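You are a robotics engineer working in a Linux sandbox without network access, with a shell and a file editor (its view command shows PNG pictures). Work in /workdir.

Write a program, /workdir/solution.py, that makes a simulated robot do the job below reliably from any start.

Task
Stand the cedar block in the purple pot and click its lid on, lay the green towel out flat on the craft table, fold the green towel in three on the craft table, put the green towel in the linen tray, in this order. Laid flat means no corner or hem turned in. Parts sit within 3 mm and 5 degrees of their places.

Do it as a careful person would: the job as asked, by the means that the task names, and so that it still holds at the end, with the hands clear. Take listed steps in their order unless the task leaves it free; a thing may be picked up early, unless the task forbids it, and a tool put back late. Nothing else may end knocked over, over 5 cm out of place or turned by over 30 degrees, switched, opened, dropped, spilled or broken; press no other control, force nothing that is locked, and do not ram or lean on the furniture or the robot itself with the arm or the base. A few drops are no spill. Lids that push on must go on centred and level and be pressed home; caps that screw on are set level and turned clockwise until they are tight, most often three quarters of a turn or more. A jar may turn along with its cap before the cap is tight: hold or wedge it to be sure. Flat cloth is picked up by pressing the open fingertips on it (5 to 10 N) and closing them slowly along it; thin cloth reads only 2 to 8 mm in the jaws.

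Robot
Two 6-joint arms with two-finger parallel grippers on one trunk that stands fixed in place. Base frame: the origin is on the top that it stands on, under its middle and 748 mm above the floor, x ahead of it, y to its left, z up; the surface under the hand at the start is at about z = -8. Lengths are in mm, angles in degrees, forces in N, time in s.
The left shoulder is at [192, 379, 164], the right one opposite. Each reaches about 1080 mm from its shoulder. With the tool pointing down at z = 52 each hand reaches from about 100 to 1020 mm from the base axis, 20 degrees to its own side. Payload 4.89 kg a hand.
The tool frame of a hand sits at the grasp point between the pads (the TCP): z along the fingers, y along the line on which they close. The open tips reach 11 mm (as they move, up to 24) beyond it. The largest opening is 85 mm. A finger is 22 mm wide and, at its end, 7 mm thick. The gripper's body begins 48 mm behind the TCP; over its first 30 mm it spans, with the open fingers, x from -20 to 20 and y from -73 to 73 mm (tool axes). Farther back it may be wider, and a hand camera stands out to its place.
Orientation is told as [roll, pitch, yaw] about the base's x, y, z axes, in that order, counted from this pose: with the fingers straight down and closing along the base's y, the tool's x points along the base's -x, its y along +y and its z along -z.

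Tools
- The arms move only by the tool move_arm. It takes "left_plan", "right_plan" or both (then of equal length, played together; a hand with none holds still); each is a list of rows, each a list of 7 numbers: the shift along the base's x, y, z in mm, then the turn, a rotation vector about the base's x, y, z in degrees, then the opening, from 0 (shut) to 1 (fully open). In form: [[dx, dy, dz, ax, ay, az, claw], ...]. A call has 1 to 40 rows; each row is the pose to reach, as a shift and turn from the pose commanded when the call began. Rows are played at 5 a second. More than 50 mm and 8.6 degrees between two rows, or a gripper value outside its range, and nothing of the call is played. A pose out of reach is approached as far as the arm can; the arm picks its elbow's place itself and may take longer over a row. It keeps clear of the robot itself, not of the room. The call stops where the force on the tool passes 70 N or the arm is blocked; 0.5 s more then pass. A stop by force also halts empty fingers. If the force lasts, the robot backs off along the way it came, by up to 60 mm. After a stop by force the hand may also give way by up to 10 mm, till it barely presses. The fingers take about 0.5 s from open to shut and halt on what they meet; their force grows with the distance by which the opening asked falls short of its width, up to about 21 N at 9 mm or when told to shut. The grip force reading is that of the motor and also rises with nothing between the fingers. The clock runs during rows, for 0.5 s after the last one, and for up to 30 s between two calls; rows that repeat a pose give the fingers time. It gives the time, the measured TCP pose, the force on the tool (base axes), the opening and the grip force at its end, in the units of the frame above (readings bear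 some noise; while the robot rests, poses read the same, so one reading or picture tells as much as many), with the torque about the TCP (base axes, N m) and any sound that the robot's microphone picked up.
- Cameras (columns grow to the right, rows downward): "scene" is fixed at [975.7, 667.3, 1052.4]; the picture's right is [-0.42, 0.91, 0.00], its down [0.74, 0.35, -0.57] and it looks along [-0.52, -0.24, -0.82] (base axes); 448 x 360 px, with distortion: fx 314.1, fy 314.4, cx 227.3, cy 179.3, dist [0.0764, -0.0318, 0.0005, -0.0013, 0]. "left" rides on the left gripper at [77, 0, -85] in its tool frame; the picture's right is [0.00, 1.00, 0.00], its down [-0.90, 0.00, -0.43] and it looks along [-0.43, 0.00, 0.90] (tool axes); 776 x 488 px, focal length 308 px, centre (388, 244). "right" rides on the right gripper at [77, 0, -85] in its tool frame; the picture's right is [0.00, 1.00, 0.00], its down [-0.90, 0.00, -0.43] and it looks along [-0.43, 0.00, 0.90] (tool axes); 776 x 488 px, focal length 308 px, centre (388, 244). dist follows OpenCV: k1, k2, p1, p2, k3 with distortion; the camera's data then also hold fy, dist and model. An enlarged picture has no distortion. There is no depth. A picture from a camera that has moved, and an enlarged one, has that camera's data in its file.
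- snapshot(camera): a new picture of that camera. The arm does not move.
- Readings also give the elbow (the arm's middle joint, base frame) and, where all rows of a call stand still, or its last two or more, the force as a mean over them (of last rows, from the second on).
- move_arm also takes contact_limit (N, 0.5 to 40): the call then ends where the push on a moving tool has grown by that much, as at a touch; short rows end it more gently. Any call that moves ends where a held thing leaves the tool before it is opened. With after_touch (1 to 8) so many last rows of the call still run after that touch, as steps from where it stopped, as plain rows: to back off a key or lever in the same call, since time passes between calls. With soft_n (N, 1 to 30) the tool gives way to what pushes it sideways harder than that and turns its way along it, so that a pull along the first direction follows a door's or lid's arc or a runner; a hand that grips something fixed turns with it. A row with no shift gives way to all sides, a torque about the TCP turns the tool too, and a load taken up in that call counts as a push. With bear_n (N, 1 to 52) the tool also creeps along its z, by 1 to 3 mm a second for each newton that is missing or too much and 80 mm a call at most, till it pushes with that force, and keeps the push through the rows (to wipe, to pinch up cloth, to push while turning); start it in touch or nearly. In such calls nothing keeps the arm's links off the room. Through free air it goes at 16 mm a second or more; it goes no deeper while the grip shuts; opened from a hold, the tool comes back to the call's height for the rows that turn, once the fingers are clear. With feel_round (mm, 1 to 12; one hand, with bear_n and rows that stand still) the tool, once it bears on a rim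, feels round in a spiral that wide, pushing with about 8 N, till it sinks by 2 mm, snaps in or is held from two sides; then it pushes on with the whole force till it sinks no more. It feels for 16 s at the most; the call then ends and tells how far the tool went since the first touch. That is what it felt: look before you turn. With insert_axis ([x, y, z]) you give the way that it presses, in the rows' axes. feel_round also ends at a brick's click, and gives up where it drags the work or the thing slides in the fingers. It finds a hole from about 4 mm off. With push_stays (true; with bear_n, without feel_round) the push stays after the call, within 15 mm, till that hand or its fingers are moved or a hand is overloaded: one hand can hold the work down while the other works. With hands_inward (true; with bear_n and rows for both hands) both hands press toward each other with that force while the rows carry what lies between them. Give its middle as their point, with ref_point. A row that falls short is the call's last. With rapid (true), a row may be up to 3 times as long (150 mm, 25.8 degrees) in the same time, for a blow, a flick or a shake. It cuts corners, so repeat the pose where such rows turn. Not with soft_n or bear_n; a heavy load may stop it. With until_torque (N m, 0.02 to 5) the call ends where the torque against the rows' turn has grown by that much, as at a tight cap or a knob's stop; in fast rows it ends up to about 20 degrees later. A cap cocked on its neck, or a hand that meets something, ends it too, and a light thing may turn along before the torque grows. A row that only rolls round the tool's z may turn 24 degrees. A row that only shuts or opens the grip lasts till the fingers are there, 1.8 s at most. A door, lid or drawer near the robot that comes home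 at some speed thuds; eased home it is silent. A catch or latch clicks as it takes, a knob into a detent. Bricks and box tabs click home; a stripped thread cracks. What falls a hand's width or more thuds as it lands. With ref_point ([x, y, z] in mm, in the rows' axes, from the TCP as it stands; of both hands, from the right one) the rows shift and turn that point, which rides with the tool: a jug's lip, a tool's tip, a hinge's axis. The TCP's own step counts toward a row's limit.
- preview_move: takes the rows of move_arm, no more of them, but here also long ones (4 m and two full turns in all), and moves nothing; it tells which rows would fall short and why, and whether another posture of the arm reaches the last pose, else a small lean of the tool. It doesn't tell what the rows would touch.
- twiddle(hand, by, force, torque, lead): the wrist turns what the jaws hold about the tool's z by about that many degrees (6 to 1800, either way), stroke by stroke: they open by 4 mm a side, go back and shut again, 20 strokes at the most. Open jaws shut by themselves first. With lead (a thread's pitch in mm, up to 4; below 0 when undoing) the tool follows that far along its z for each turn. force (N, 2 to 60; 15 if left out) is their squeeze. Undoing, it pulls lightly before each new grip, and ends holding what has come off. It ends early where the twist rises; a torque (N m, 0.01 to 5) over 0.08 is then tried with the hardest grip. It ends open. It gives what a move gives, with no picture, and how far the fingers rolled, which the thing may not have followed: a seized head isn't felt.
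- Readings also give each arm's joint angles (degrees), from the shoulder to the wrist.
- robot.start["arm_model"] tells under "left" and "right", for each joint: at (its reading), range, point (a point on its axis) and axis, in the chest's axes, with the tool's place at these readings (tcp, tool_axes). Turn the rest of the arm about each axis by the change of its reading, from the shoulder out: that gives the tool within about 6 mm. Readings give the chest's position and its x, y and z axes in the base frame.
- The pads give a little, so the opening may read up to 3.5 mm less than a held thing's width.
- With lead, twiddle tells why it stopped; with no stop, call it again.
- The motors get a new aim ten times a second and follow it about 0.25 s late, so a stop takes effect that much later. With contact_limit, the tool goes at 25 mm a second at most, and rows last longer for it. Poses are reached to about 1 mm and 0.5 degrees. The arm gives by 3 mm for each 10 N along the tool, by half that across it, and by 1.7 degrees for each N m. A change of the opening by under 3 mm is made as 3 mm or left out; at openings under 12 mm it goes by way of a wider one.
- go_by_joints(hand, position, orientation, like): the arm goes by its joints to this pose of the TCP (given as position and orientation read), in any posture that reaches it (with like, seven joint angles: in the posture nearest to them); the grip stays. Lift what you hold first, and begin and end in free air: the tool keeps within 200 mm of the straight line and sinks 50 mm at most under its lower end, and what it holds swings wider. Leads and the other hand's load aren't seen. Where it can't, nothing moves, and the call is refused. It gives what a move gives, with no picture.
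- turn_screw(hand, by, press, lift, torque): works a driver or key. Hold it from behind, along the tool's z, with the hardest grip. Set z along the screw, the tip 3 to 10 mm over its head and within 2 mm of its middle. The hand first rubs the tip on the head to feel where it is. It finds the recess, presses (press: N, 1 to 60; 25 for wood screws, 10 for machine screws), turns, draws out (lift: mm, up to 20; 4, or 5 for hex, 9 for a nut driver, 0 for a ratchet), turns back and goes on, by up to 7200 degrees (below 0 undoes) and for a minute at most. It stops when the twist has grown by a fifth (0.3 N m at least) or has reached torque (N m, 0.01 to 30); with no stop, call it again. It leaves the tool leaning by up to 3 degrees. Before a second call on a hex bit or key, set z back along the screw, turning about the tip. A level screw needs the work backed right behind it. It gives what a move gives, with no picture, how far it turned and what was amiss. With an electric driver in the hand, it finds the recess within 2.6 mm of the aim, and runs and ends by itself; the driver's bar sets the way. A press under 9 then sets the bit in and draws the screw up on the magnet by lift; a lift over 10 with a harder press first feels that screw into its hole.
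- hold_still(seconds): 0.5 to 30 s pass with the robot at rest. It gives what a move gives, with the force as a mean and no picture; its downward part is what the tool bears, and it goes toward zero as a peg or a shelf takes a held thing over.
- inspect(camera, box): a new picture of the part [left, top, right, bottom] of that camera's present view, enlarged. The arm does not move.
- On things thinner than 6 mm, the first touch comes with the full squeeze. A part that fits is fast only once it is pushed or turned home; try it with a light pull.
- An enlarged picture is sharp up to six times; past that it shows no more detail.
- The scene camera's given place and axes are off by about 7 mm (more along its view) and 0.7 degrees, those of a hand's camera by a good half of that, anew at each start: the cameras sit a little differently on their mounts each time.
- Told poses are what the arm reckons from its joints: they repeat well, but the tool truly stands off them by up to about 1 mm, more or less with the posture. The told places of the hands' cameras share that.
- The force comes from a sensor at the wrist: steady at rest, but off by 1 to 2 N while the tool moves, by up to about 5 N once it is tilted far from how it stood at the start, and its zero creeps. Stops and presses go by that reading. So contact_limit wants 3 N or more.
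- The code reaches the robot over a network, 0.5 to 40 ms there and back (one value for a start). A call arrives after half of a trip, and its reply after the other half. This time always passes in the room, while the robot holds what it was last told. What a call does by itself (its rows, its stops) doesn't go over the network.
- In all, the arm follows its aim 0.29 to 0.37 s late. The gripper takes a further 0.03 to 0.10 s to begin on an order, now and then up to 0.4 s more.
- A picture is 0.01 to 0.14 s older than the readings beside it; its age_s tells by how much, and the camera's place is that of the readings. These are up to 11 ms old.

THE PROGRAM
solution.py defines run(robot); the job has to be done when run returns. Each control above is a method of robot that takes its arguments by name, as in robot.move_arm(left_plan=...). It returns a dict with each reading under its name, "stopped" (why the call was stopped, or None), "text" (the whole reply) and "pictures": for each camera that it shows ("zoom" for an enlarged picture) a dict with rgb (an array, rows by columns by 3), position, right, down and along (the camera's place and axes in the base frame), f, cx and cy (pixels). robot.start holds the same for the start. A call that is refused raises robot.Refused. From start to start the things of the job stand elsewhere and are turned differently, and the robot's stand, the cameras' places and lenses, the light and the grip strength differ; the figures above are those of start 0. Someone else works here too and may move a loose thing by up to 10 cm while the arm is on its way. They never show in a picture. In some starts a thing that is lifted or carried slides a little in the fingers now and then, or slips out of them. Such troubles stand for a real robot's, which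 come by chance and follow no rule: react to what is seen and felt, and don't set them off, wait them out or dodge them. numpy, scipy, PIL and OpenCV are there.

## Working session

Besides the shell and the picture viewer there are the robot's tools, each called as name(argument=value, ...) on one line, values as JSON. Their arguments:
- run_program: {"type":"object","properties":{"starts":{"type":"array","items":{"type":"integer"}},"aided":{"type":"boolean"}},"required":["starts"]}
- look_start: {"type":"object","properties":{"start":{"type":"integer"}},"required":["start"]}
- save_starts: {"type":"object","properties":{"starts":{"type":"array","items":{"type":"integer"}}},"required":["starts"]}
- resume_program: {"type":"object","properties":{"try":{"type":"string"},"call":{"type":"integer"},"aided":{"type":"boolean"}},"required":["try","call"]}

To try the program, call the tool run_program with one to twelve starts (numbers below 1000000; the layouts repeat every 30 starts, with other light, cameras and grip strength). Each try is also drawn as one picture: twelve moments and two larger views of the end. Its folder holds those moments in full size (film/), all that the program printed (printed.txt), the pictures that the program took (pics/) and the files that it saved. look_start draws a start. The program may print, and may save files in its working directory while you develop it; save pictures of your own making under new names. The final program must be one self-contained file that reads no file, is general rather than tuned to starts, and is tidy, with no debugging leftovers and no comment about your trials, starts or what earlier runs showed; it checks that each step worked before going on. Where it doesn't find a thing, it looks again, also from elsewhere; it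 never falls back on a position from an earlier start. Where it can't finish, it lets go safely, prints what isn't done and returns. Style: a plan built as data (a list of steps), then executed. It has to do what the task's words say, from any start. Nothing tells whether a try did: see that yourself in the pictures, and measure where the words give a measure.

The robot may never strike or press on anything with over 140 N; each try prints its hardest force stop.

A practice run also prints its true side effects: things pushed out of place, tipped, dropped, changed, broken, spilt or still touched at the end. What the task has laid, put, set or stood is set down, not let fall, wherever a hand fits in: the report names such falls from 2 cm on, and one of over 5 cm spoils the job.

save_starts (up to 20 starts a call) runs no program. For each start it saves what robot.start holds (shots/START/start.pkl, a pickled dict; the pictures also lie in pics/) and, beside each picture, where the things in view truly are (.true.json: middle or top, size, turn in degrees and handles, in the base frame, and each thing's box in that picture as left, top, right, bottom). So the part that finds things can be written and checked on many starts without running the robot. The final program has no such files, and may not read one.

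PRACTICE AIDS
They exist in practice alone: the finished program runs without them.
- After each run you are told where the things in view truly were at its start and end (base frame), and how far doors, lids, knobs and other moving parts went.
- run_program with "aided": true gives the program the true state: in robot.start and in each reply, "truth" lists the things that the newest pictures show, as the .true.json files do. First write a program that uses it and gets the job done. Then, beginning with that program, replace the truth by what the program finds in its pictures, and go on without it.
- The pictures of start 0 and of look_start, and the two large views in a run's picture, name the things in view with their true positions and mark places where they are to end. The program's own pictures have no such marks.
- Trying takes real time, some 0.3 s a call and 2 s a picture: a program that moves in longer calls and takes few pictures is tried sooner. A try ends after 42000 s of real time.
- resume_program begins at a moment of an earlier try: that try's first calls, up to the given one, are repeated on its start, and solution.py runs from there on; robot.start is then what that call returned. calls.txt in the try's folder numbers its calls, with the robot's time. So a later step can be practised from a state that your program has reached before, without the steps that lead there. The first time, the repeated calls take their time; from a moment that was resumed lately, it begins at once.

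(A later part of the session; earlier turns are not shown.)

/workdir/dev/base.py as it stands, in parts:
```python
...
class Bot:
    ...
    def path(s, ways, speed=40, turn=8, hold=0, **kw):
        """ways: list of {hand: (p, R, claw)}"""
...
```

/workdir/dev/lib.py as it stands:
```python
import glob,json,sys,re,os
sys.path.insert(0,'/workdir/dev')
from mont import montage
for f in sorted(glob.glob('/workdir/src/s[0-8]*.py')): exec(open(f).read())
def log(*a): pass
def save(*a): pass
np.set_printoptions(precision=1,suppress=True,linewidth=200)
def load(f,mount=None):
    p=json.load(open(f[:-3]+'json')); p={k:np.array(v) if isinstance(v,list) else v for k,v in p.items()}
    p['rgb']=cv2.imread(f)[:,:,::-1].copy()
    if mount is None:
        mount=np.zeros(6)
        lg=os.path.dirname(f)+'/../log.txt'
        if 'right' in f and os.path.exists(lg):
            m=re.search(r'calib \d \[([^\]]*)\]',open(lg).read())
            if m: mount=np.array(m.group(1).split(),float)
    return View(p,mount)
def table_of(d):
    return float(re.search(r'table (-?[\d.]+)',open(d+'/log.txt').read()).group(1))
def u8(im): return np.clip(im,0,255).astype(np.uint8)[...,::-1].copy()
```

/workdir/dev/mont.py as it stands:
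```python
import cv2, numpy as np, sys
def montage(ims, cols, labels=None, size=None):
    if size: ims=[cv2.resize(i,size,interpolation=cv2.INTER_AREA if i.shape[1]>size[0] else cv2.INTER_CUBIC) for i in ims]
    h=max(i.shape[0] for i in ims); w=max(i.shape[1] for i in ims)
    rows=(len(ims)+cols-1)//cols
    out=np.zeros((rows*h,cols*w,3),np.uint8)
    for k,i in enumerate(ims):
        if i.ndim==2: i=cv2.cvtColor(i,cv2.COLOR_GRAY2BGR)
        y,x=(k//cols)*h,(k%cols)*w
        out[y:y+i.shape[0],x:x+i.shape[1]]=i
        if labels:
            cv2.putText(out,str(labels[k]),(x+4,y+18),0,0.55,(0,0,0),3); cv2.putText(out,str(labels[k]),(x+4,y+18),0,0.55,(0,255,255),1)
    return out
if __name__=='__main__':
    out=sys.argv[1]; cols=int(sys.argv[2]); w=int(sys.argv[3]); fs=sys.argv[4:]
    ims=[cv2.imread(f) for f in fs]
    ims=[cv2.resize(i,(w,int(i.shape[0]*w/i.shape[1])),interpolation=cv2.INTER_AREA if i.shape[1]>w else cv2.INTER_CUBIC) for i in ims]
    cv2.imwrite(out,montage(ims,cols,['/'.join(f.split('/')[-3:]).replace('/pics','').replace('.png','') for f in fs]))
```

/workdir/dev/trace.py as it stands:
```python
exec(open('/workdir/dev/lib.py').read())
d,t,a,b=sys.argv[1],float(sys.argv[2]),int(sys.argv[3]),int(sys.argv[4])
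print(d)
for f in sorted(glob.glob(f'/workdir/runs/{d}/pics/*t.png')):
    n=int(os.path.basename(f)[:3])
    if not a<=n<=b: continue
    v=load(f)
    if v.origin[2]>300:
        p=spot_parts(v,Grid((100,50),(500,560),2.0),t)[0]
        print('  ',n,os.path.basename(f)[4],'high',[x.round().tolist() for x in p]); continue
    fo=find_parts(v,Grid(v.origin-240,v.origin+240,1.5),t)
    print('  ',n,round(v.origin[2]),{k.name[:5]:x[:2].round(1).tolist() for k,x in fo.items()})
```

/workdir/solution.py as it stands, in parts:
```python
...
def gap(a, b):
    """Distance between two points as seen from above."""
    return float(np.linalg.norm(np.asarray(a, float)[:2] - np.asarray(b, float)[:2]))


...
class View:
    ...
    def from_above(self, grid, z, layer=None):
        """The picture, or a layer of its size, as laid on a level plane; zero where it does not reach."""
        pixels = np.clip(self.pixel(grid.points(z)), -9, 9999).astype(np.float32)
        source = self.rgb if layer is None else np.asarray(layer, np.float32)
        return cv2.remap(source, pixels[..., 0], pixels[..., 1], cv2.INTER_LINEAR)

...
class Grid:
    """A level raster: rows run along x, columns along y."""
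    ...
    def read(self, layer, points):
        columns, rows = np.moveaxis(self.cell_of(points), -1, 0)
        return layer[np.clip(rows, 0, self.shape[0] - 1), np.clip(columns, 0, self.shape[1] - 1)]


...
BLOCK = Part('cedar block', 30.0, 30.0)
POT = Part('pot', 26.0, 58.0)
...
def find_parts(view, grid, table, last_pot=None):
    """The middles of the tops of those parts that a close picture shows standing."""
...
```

```bash
cd /workdir && python3 dev/verify.py 067; python3 dev/trace.py 067_start441 -10 10 125; python3 dev/trace.py 067_start447 -6 10 70;  python3 dev/trace.py 067_start443 -2 10 160; awk '{print $4}' runs/067_start443/calls.txt | sort | uniq -c
```

```text
440 181_right.png flaw 8 area 0.98 ['507x303', '347x304', '313x169', '314x169', '317x167', '318x167']
   block off 1.5 095_right.png
441 196_right.png flaw 8 area 0.98 ['504x303', '340x305', '311x174', '311x174', '316x170', '319x170']
   block off 0.8 111_right.png
442 201_right.png flaw 12 area 0.96 ['499x299', '335x302', '308x174', '307x174', '314x170', '316x170']
   block off 1.2 082_right.png
443 311_right.png flaw 7 area 0.98 ['500x298', '330x306', '314x170', '314x169', '316x170', '319x170']
   block off 1.0 137_right.png
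444 185_right.png flaw 7 area 0.98 ['503x303', '328x304', '316x161', '326x160', '315x161', '318x163', '321x163']
   block off 0.5 099_right.png
445 148_right.png flaw 5 area 0.97 ['495x298', '325x306', '314x160', '314x159', '315x171', '317x171']
   block off 1.2 076_right.png
446 183_right.png flaw 7 area 1.00 ['505x305', '334x309', '315x173', '315x174', '326x175', '327x176']
447 199_right.png flaw 14 area 0.95 ['494x299', '328x302', '306x170', '306x170', '314x167', '314x167']
   block off 0.8 111_right.png
448 187_right.png flaw 19 area 0.93 ['488x291', '328x297', '304x166', '304x166', '305x165', '305x164']
449 203_right.png flaw 8 area 0.97 ['499x301', '341x302', '312x176', '312x175', '318x171', '318x171']
   block off 0.7 096_right.png
067_start441
   13 221 {'lid': [283.6, 126.4], 'pot': [276.9, 215.1], 'cedar': [245.9, 300.2]}
   17 241 {'lid': [282.8, 128.8], 'pot': [276.2, 217.1], 'cedar': [249.8, 281.5]}
   20 176 {'lid': [283.9, 126.3], 'pot': [268.8, 222.2]}
   24 230 {'lid': [283.1, 125.8], 'pot': [276.4, 214.2], 'cedar': [245.5, 298.6]}
   27 216 {'lid': [286.6, 126.8], 'cedar': [249.1, 299.9]}
   31 210 {'lid': [288.3, 127.1]}
   34 176 {'lid': [287.2, 131.3], 'pot': [280.6, 219.2]}
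   38 175 {'lid': [284.4, 121.8], 'pot': [279.1, 210.6], 'cedar': [246.6, 297.7]}
   41 161 {'pot': [278.1, 209.2], 'lid': [284.9, 120.8], 'cedar': [246.9, 295.0]}
   54 176 {'lid': [284.2, 121.9], 'pot': [279.1, 210.6], 'cedar': [245.9, 296.8]}
   57 160 {'lid': [284.6, 120.8], 'pot': [277.9, 209.3], 'cedar': [246.2, 294.2]}
   65 157 {'pot': [277.8, 217.2], 'cedar': [281.8, 153.3]}
   75 176 {'pot': [279.3, 211.7], 'lid': [284.3, 121.7]}
   78 165 {'lid': [283.2, 124.4]}
   93 175 {'lid': [284.2, 121.7], 'pot': [276.3, 210.4]}
   97 176 {'lid': [283.9, 126.5]}
   100 176 {'lid': [284.3, 121.6], 'pot': [279.1, 210.9]}
   104 151 {'lid': [283.0, 128.1]}
   111 153 {'lid': [284.2, 122.8], 'pot': [277.9, 216.2]}
   120 176 {'lid': [277.6, 210.9]}
067_start447
   13 223 {'pot': [222.0, 226.2], 'lid': [223.1, 142.6], 'cedar': [221.1, 304.2]}
   17 244 {'lid': [222.3, 142.3], 'pot': [221.2, 226.1], 'cedar': [220.4, 304.5]}
   20 179 {'lid': [221.9, 143.2], 'pot': [227.8, 255.6], 'cedar': [221.1, 306.5]}
   24 233 {'lid': [223.6, 143.0], 'pot': [229.6, 256.2], 'cedar': [221.6, 305.3]}
   27 219 {'lid': [222.6, 142.6], 'cedar': [220.6, 303.8]}
   32 180 {'pot': [228.6, 253.7], 'lid': [222.6, 142.4]}
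   36 178 {'lid': [223.2, 144.4], 'pot': [229.2, 256.2], 'cedar': [221.2, 305.0]}
   39 179 {'lid': [223.4, 145.1], 'pot': [229.4, 256.9], 'cedar': [221.4, 305.8]}
   56 188 {'pot': [227.8, 258.1], 'cedar': [219.8, 307.4]}
   63 183 {'pot': [228.6, 255.8], 'cedar': [252.5, 204.6]}
067_start443
   14 228 {'lid': [186.0, 186.8], 'pot': [202.5, 269.3], 'cedar': [218.4, 346.2]}
   17 248 {'lid': [182.9, 189.6], 'pot': [199.4, 271.8], 'cedar': [215.1, 348.1]}
   22 238 {'lid': [187.6, 186.4], 'pot': [204.1, 268.9], 'cedar': [219.9, 345.9]}
   25 223 {'lid': [186.9, 186.2]}
   30 183 {'lid': [190.8, 190.1], 'pot': [207.2, 272.7]}
   34 183 {'lid': [185.9, 187.8], 'pot': [202.3, 269.8], 'cedar': [218.1, 346.5]}
   66 191 {'cedar': [216.3, 350.0]}
   74 187 {'lid': [183.6, 189.0], 'pot': [200.2, 271.2]}
   84 183 {'lid': [186.1, 187.9], 'pot': [202.6, 269.8], 'cedar': [204.0, 267.0]}
   115 195 {'pot': [199.5, 273.3], 'lid': [182.8, 190.5], 'cedar': [200.8, 270.7]}
   131 182 {'lid': [186.1, 187.8], 'pot': [202.6, 269.7], 'cedar': [202.4, 268.8]}
   134 182 {'lid': [185.7, 186.2], 'pot': [202.3, 268.4], 'cedar': [202.1, 266.9]}
   137 183 {'lid': [186.2, 187.9], 'pot': [202.7, 269.9], 'cedar': [202.4, 268.9]}
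    130 move_arm
    162 preview_move
     35 snapshot
```

View /workdir/view/flat.png

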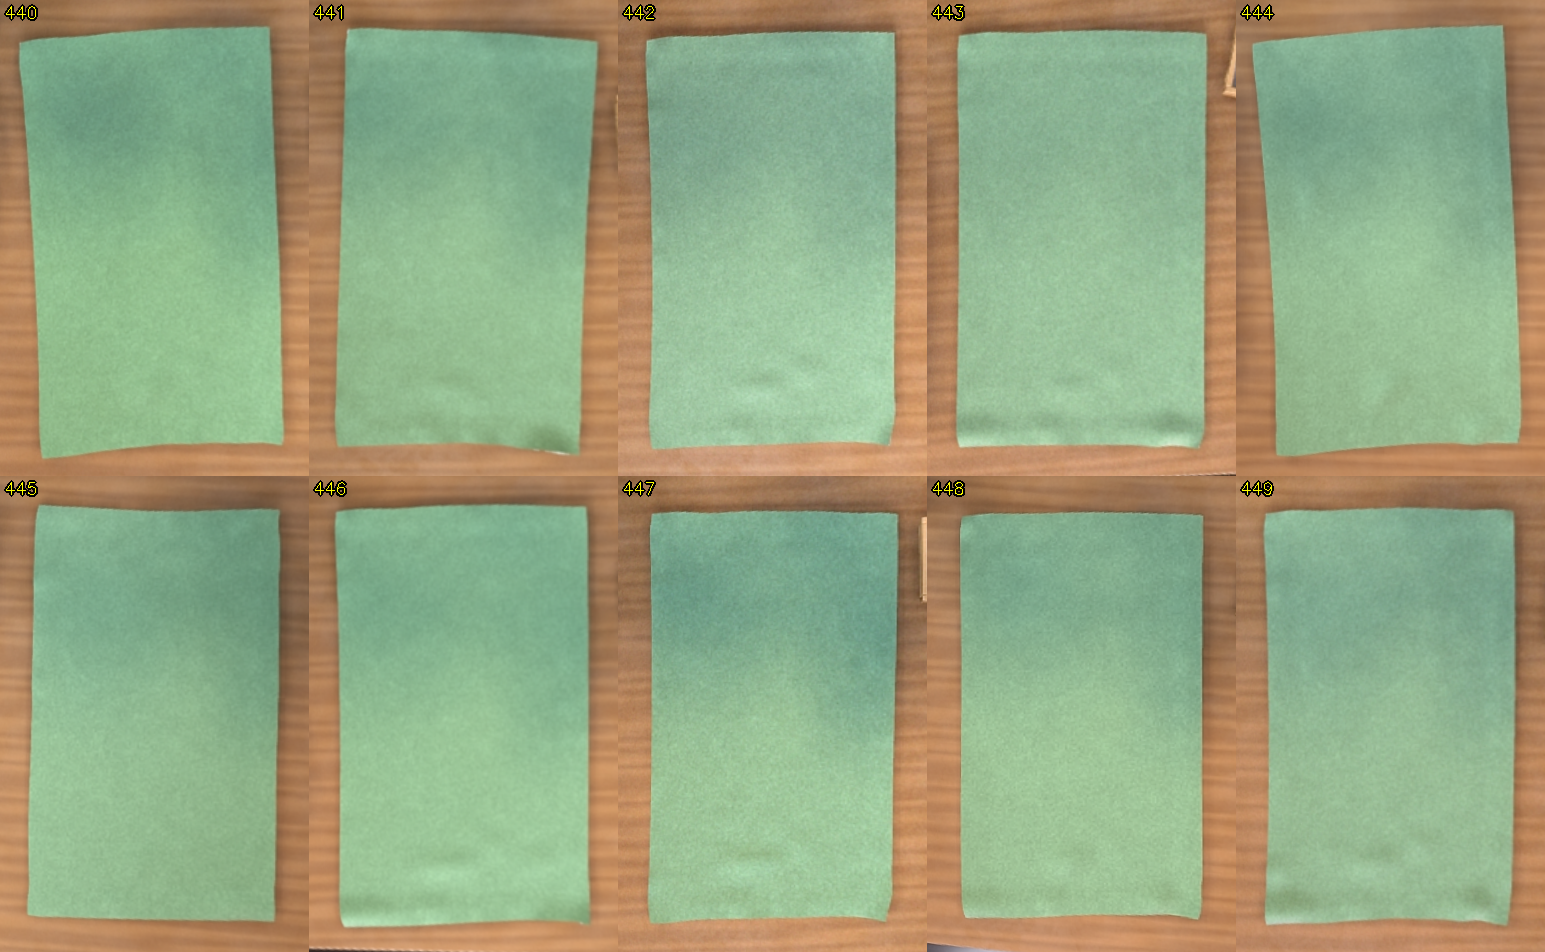

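View /workdir/view/rest.png

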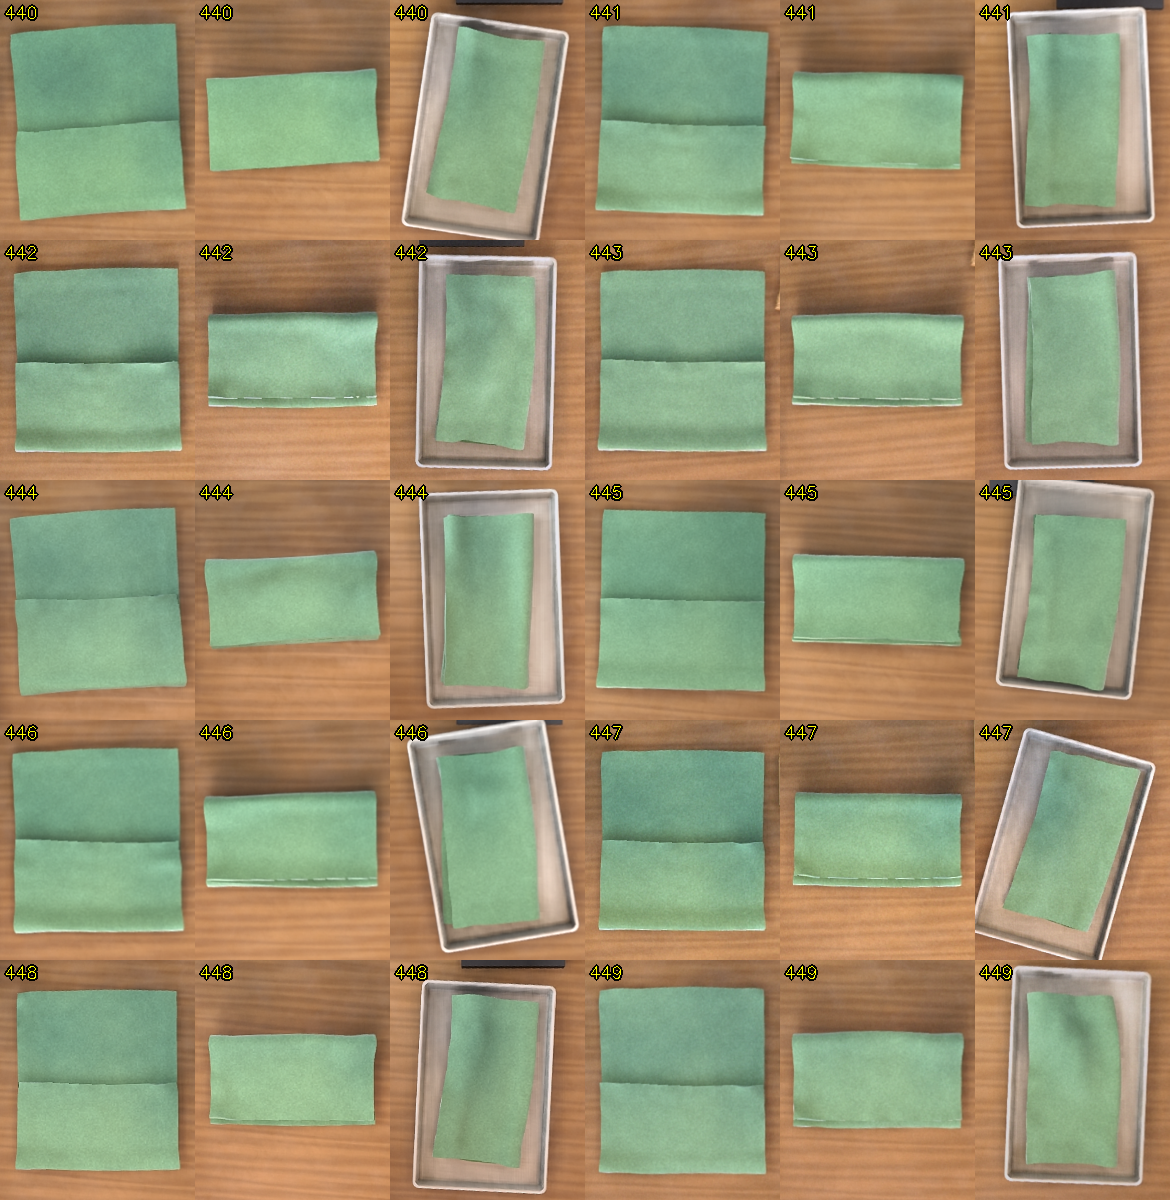

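View /workdir/view/pots.png

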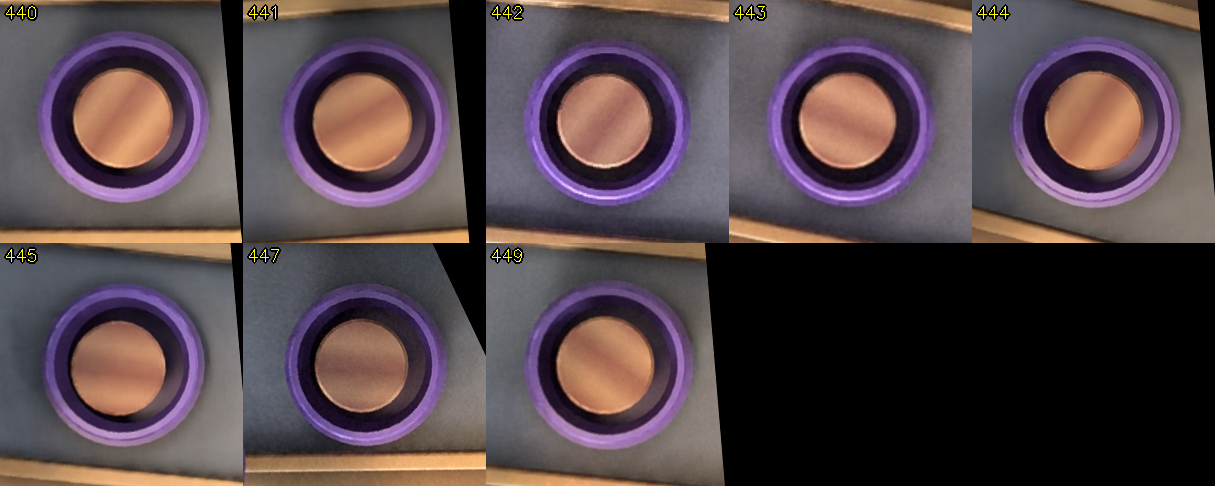

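```bash
cd /workdir && cat > dev/pots2.py <<'E'
exec(open('/workdir/dev/lib.py').read())
ims=[];ls=[]
for s,pot in ((446,(250,221)),(448,(284,210))):
    d=f'/workdir/runs/067_start{s}'
    for f in sorted(glob.glob(d+'/pics/*right.png')):
        n=int(os.path.basename(f)[:3])
        if not 70<=n<=125: continue
        v=load(f)
        if v.origin[2]>200 or np.hypot(*(v.origin[:2]-pot))>25: continue
        out=[]
        for t in (-14,-11,-8,-2,1,4):
            fo=find_parts(v,Grid(v.origin-120,v.origin+120,1.5),float(t))
            if POT in fo and BLOCK in fo: out.append((t,round(gap(fo[POT],fo[BLOCK]),1)))
        print(s,n,v.origin.round(),out)
        c=np.array(pot,float)
        ims.append(u8(v.from_above(Grid(c-45,c+45,0.36),28 if s==446 else 22))); ls.append(f'{s} {n}')
cv2.imwrite('/workdir/view/b.png',montage(ims,5,ls))
E
python3 dev/pots2.py; cmp solution.py dev/final_066.py && cmp solution.py runs/067_start449/solution.py && echo unchanged; wc -l solution.py; grep -nE "open\(|imwrite|truth|pickle|imread" solution.py
```

```text
446 70 [254. 213. 159.] []
446 77 [247. 225. 162.] [(-2, 1.3), (1, 1.3), (4, 1.2)]
446 88 [249. 218. 184.] []
446 98 [250. 219. 184.] []
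448 80 [282. 214. 154.] [(-14, 0.3), (-8, 1.4), (-2, 2.5)]
448 91 [284. 209. 177.] []
448 102 [286. 209. 176.] []
unchanged
1716 solution.py
```

View /workdir/view/b.png

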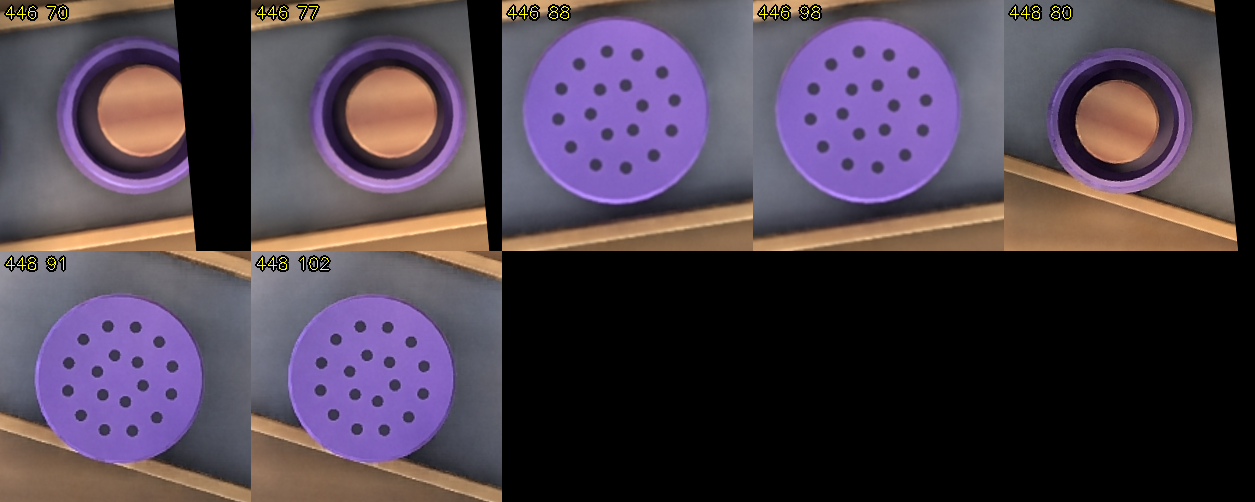

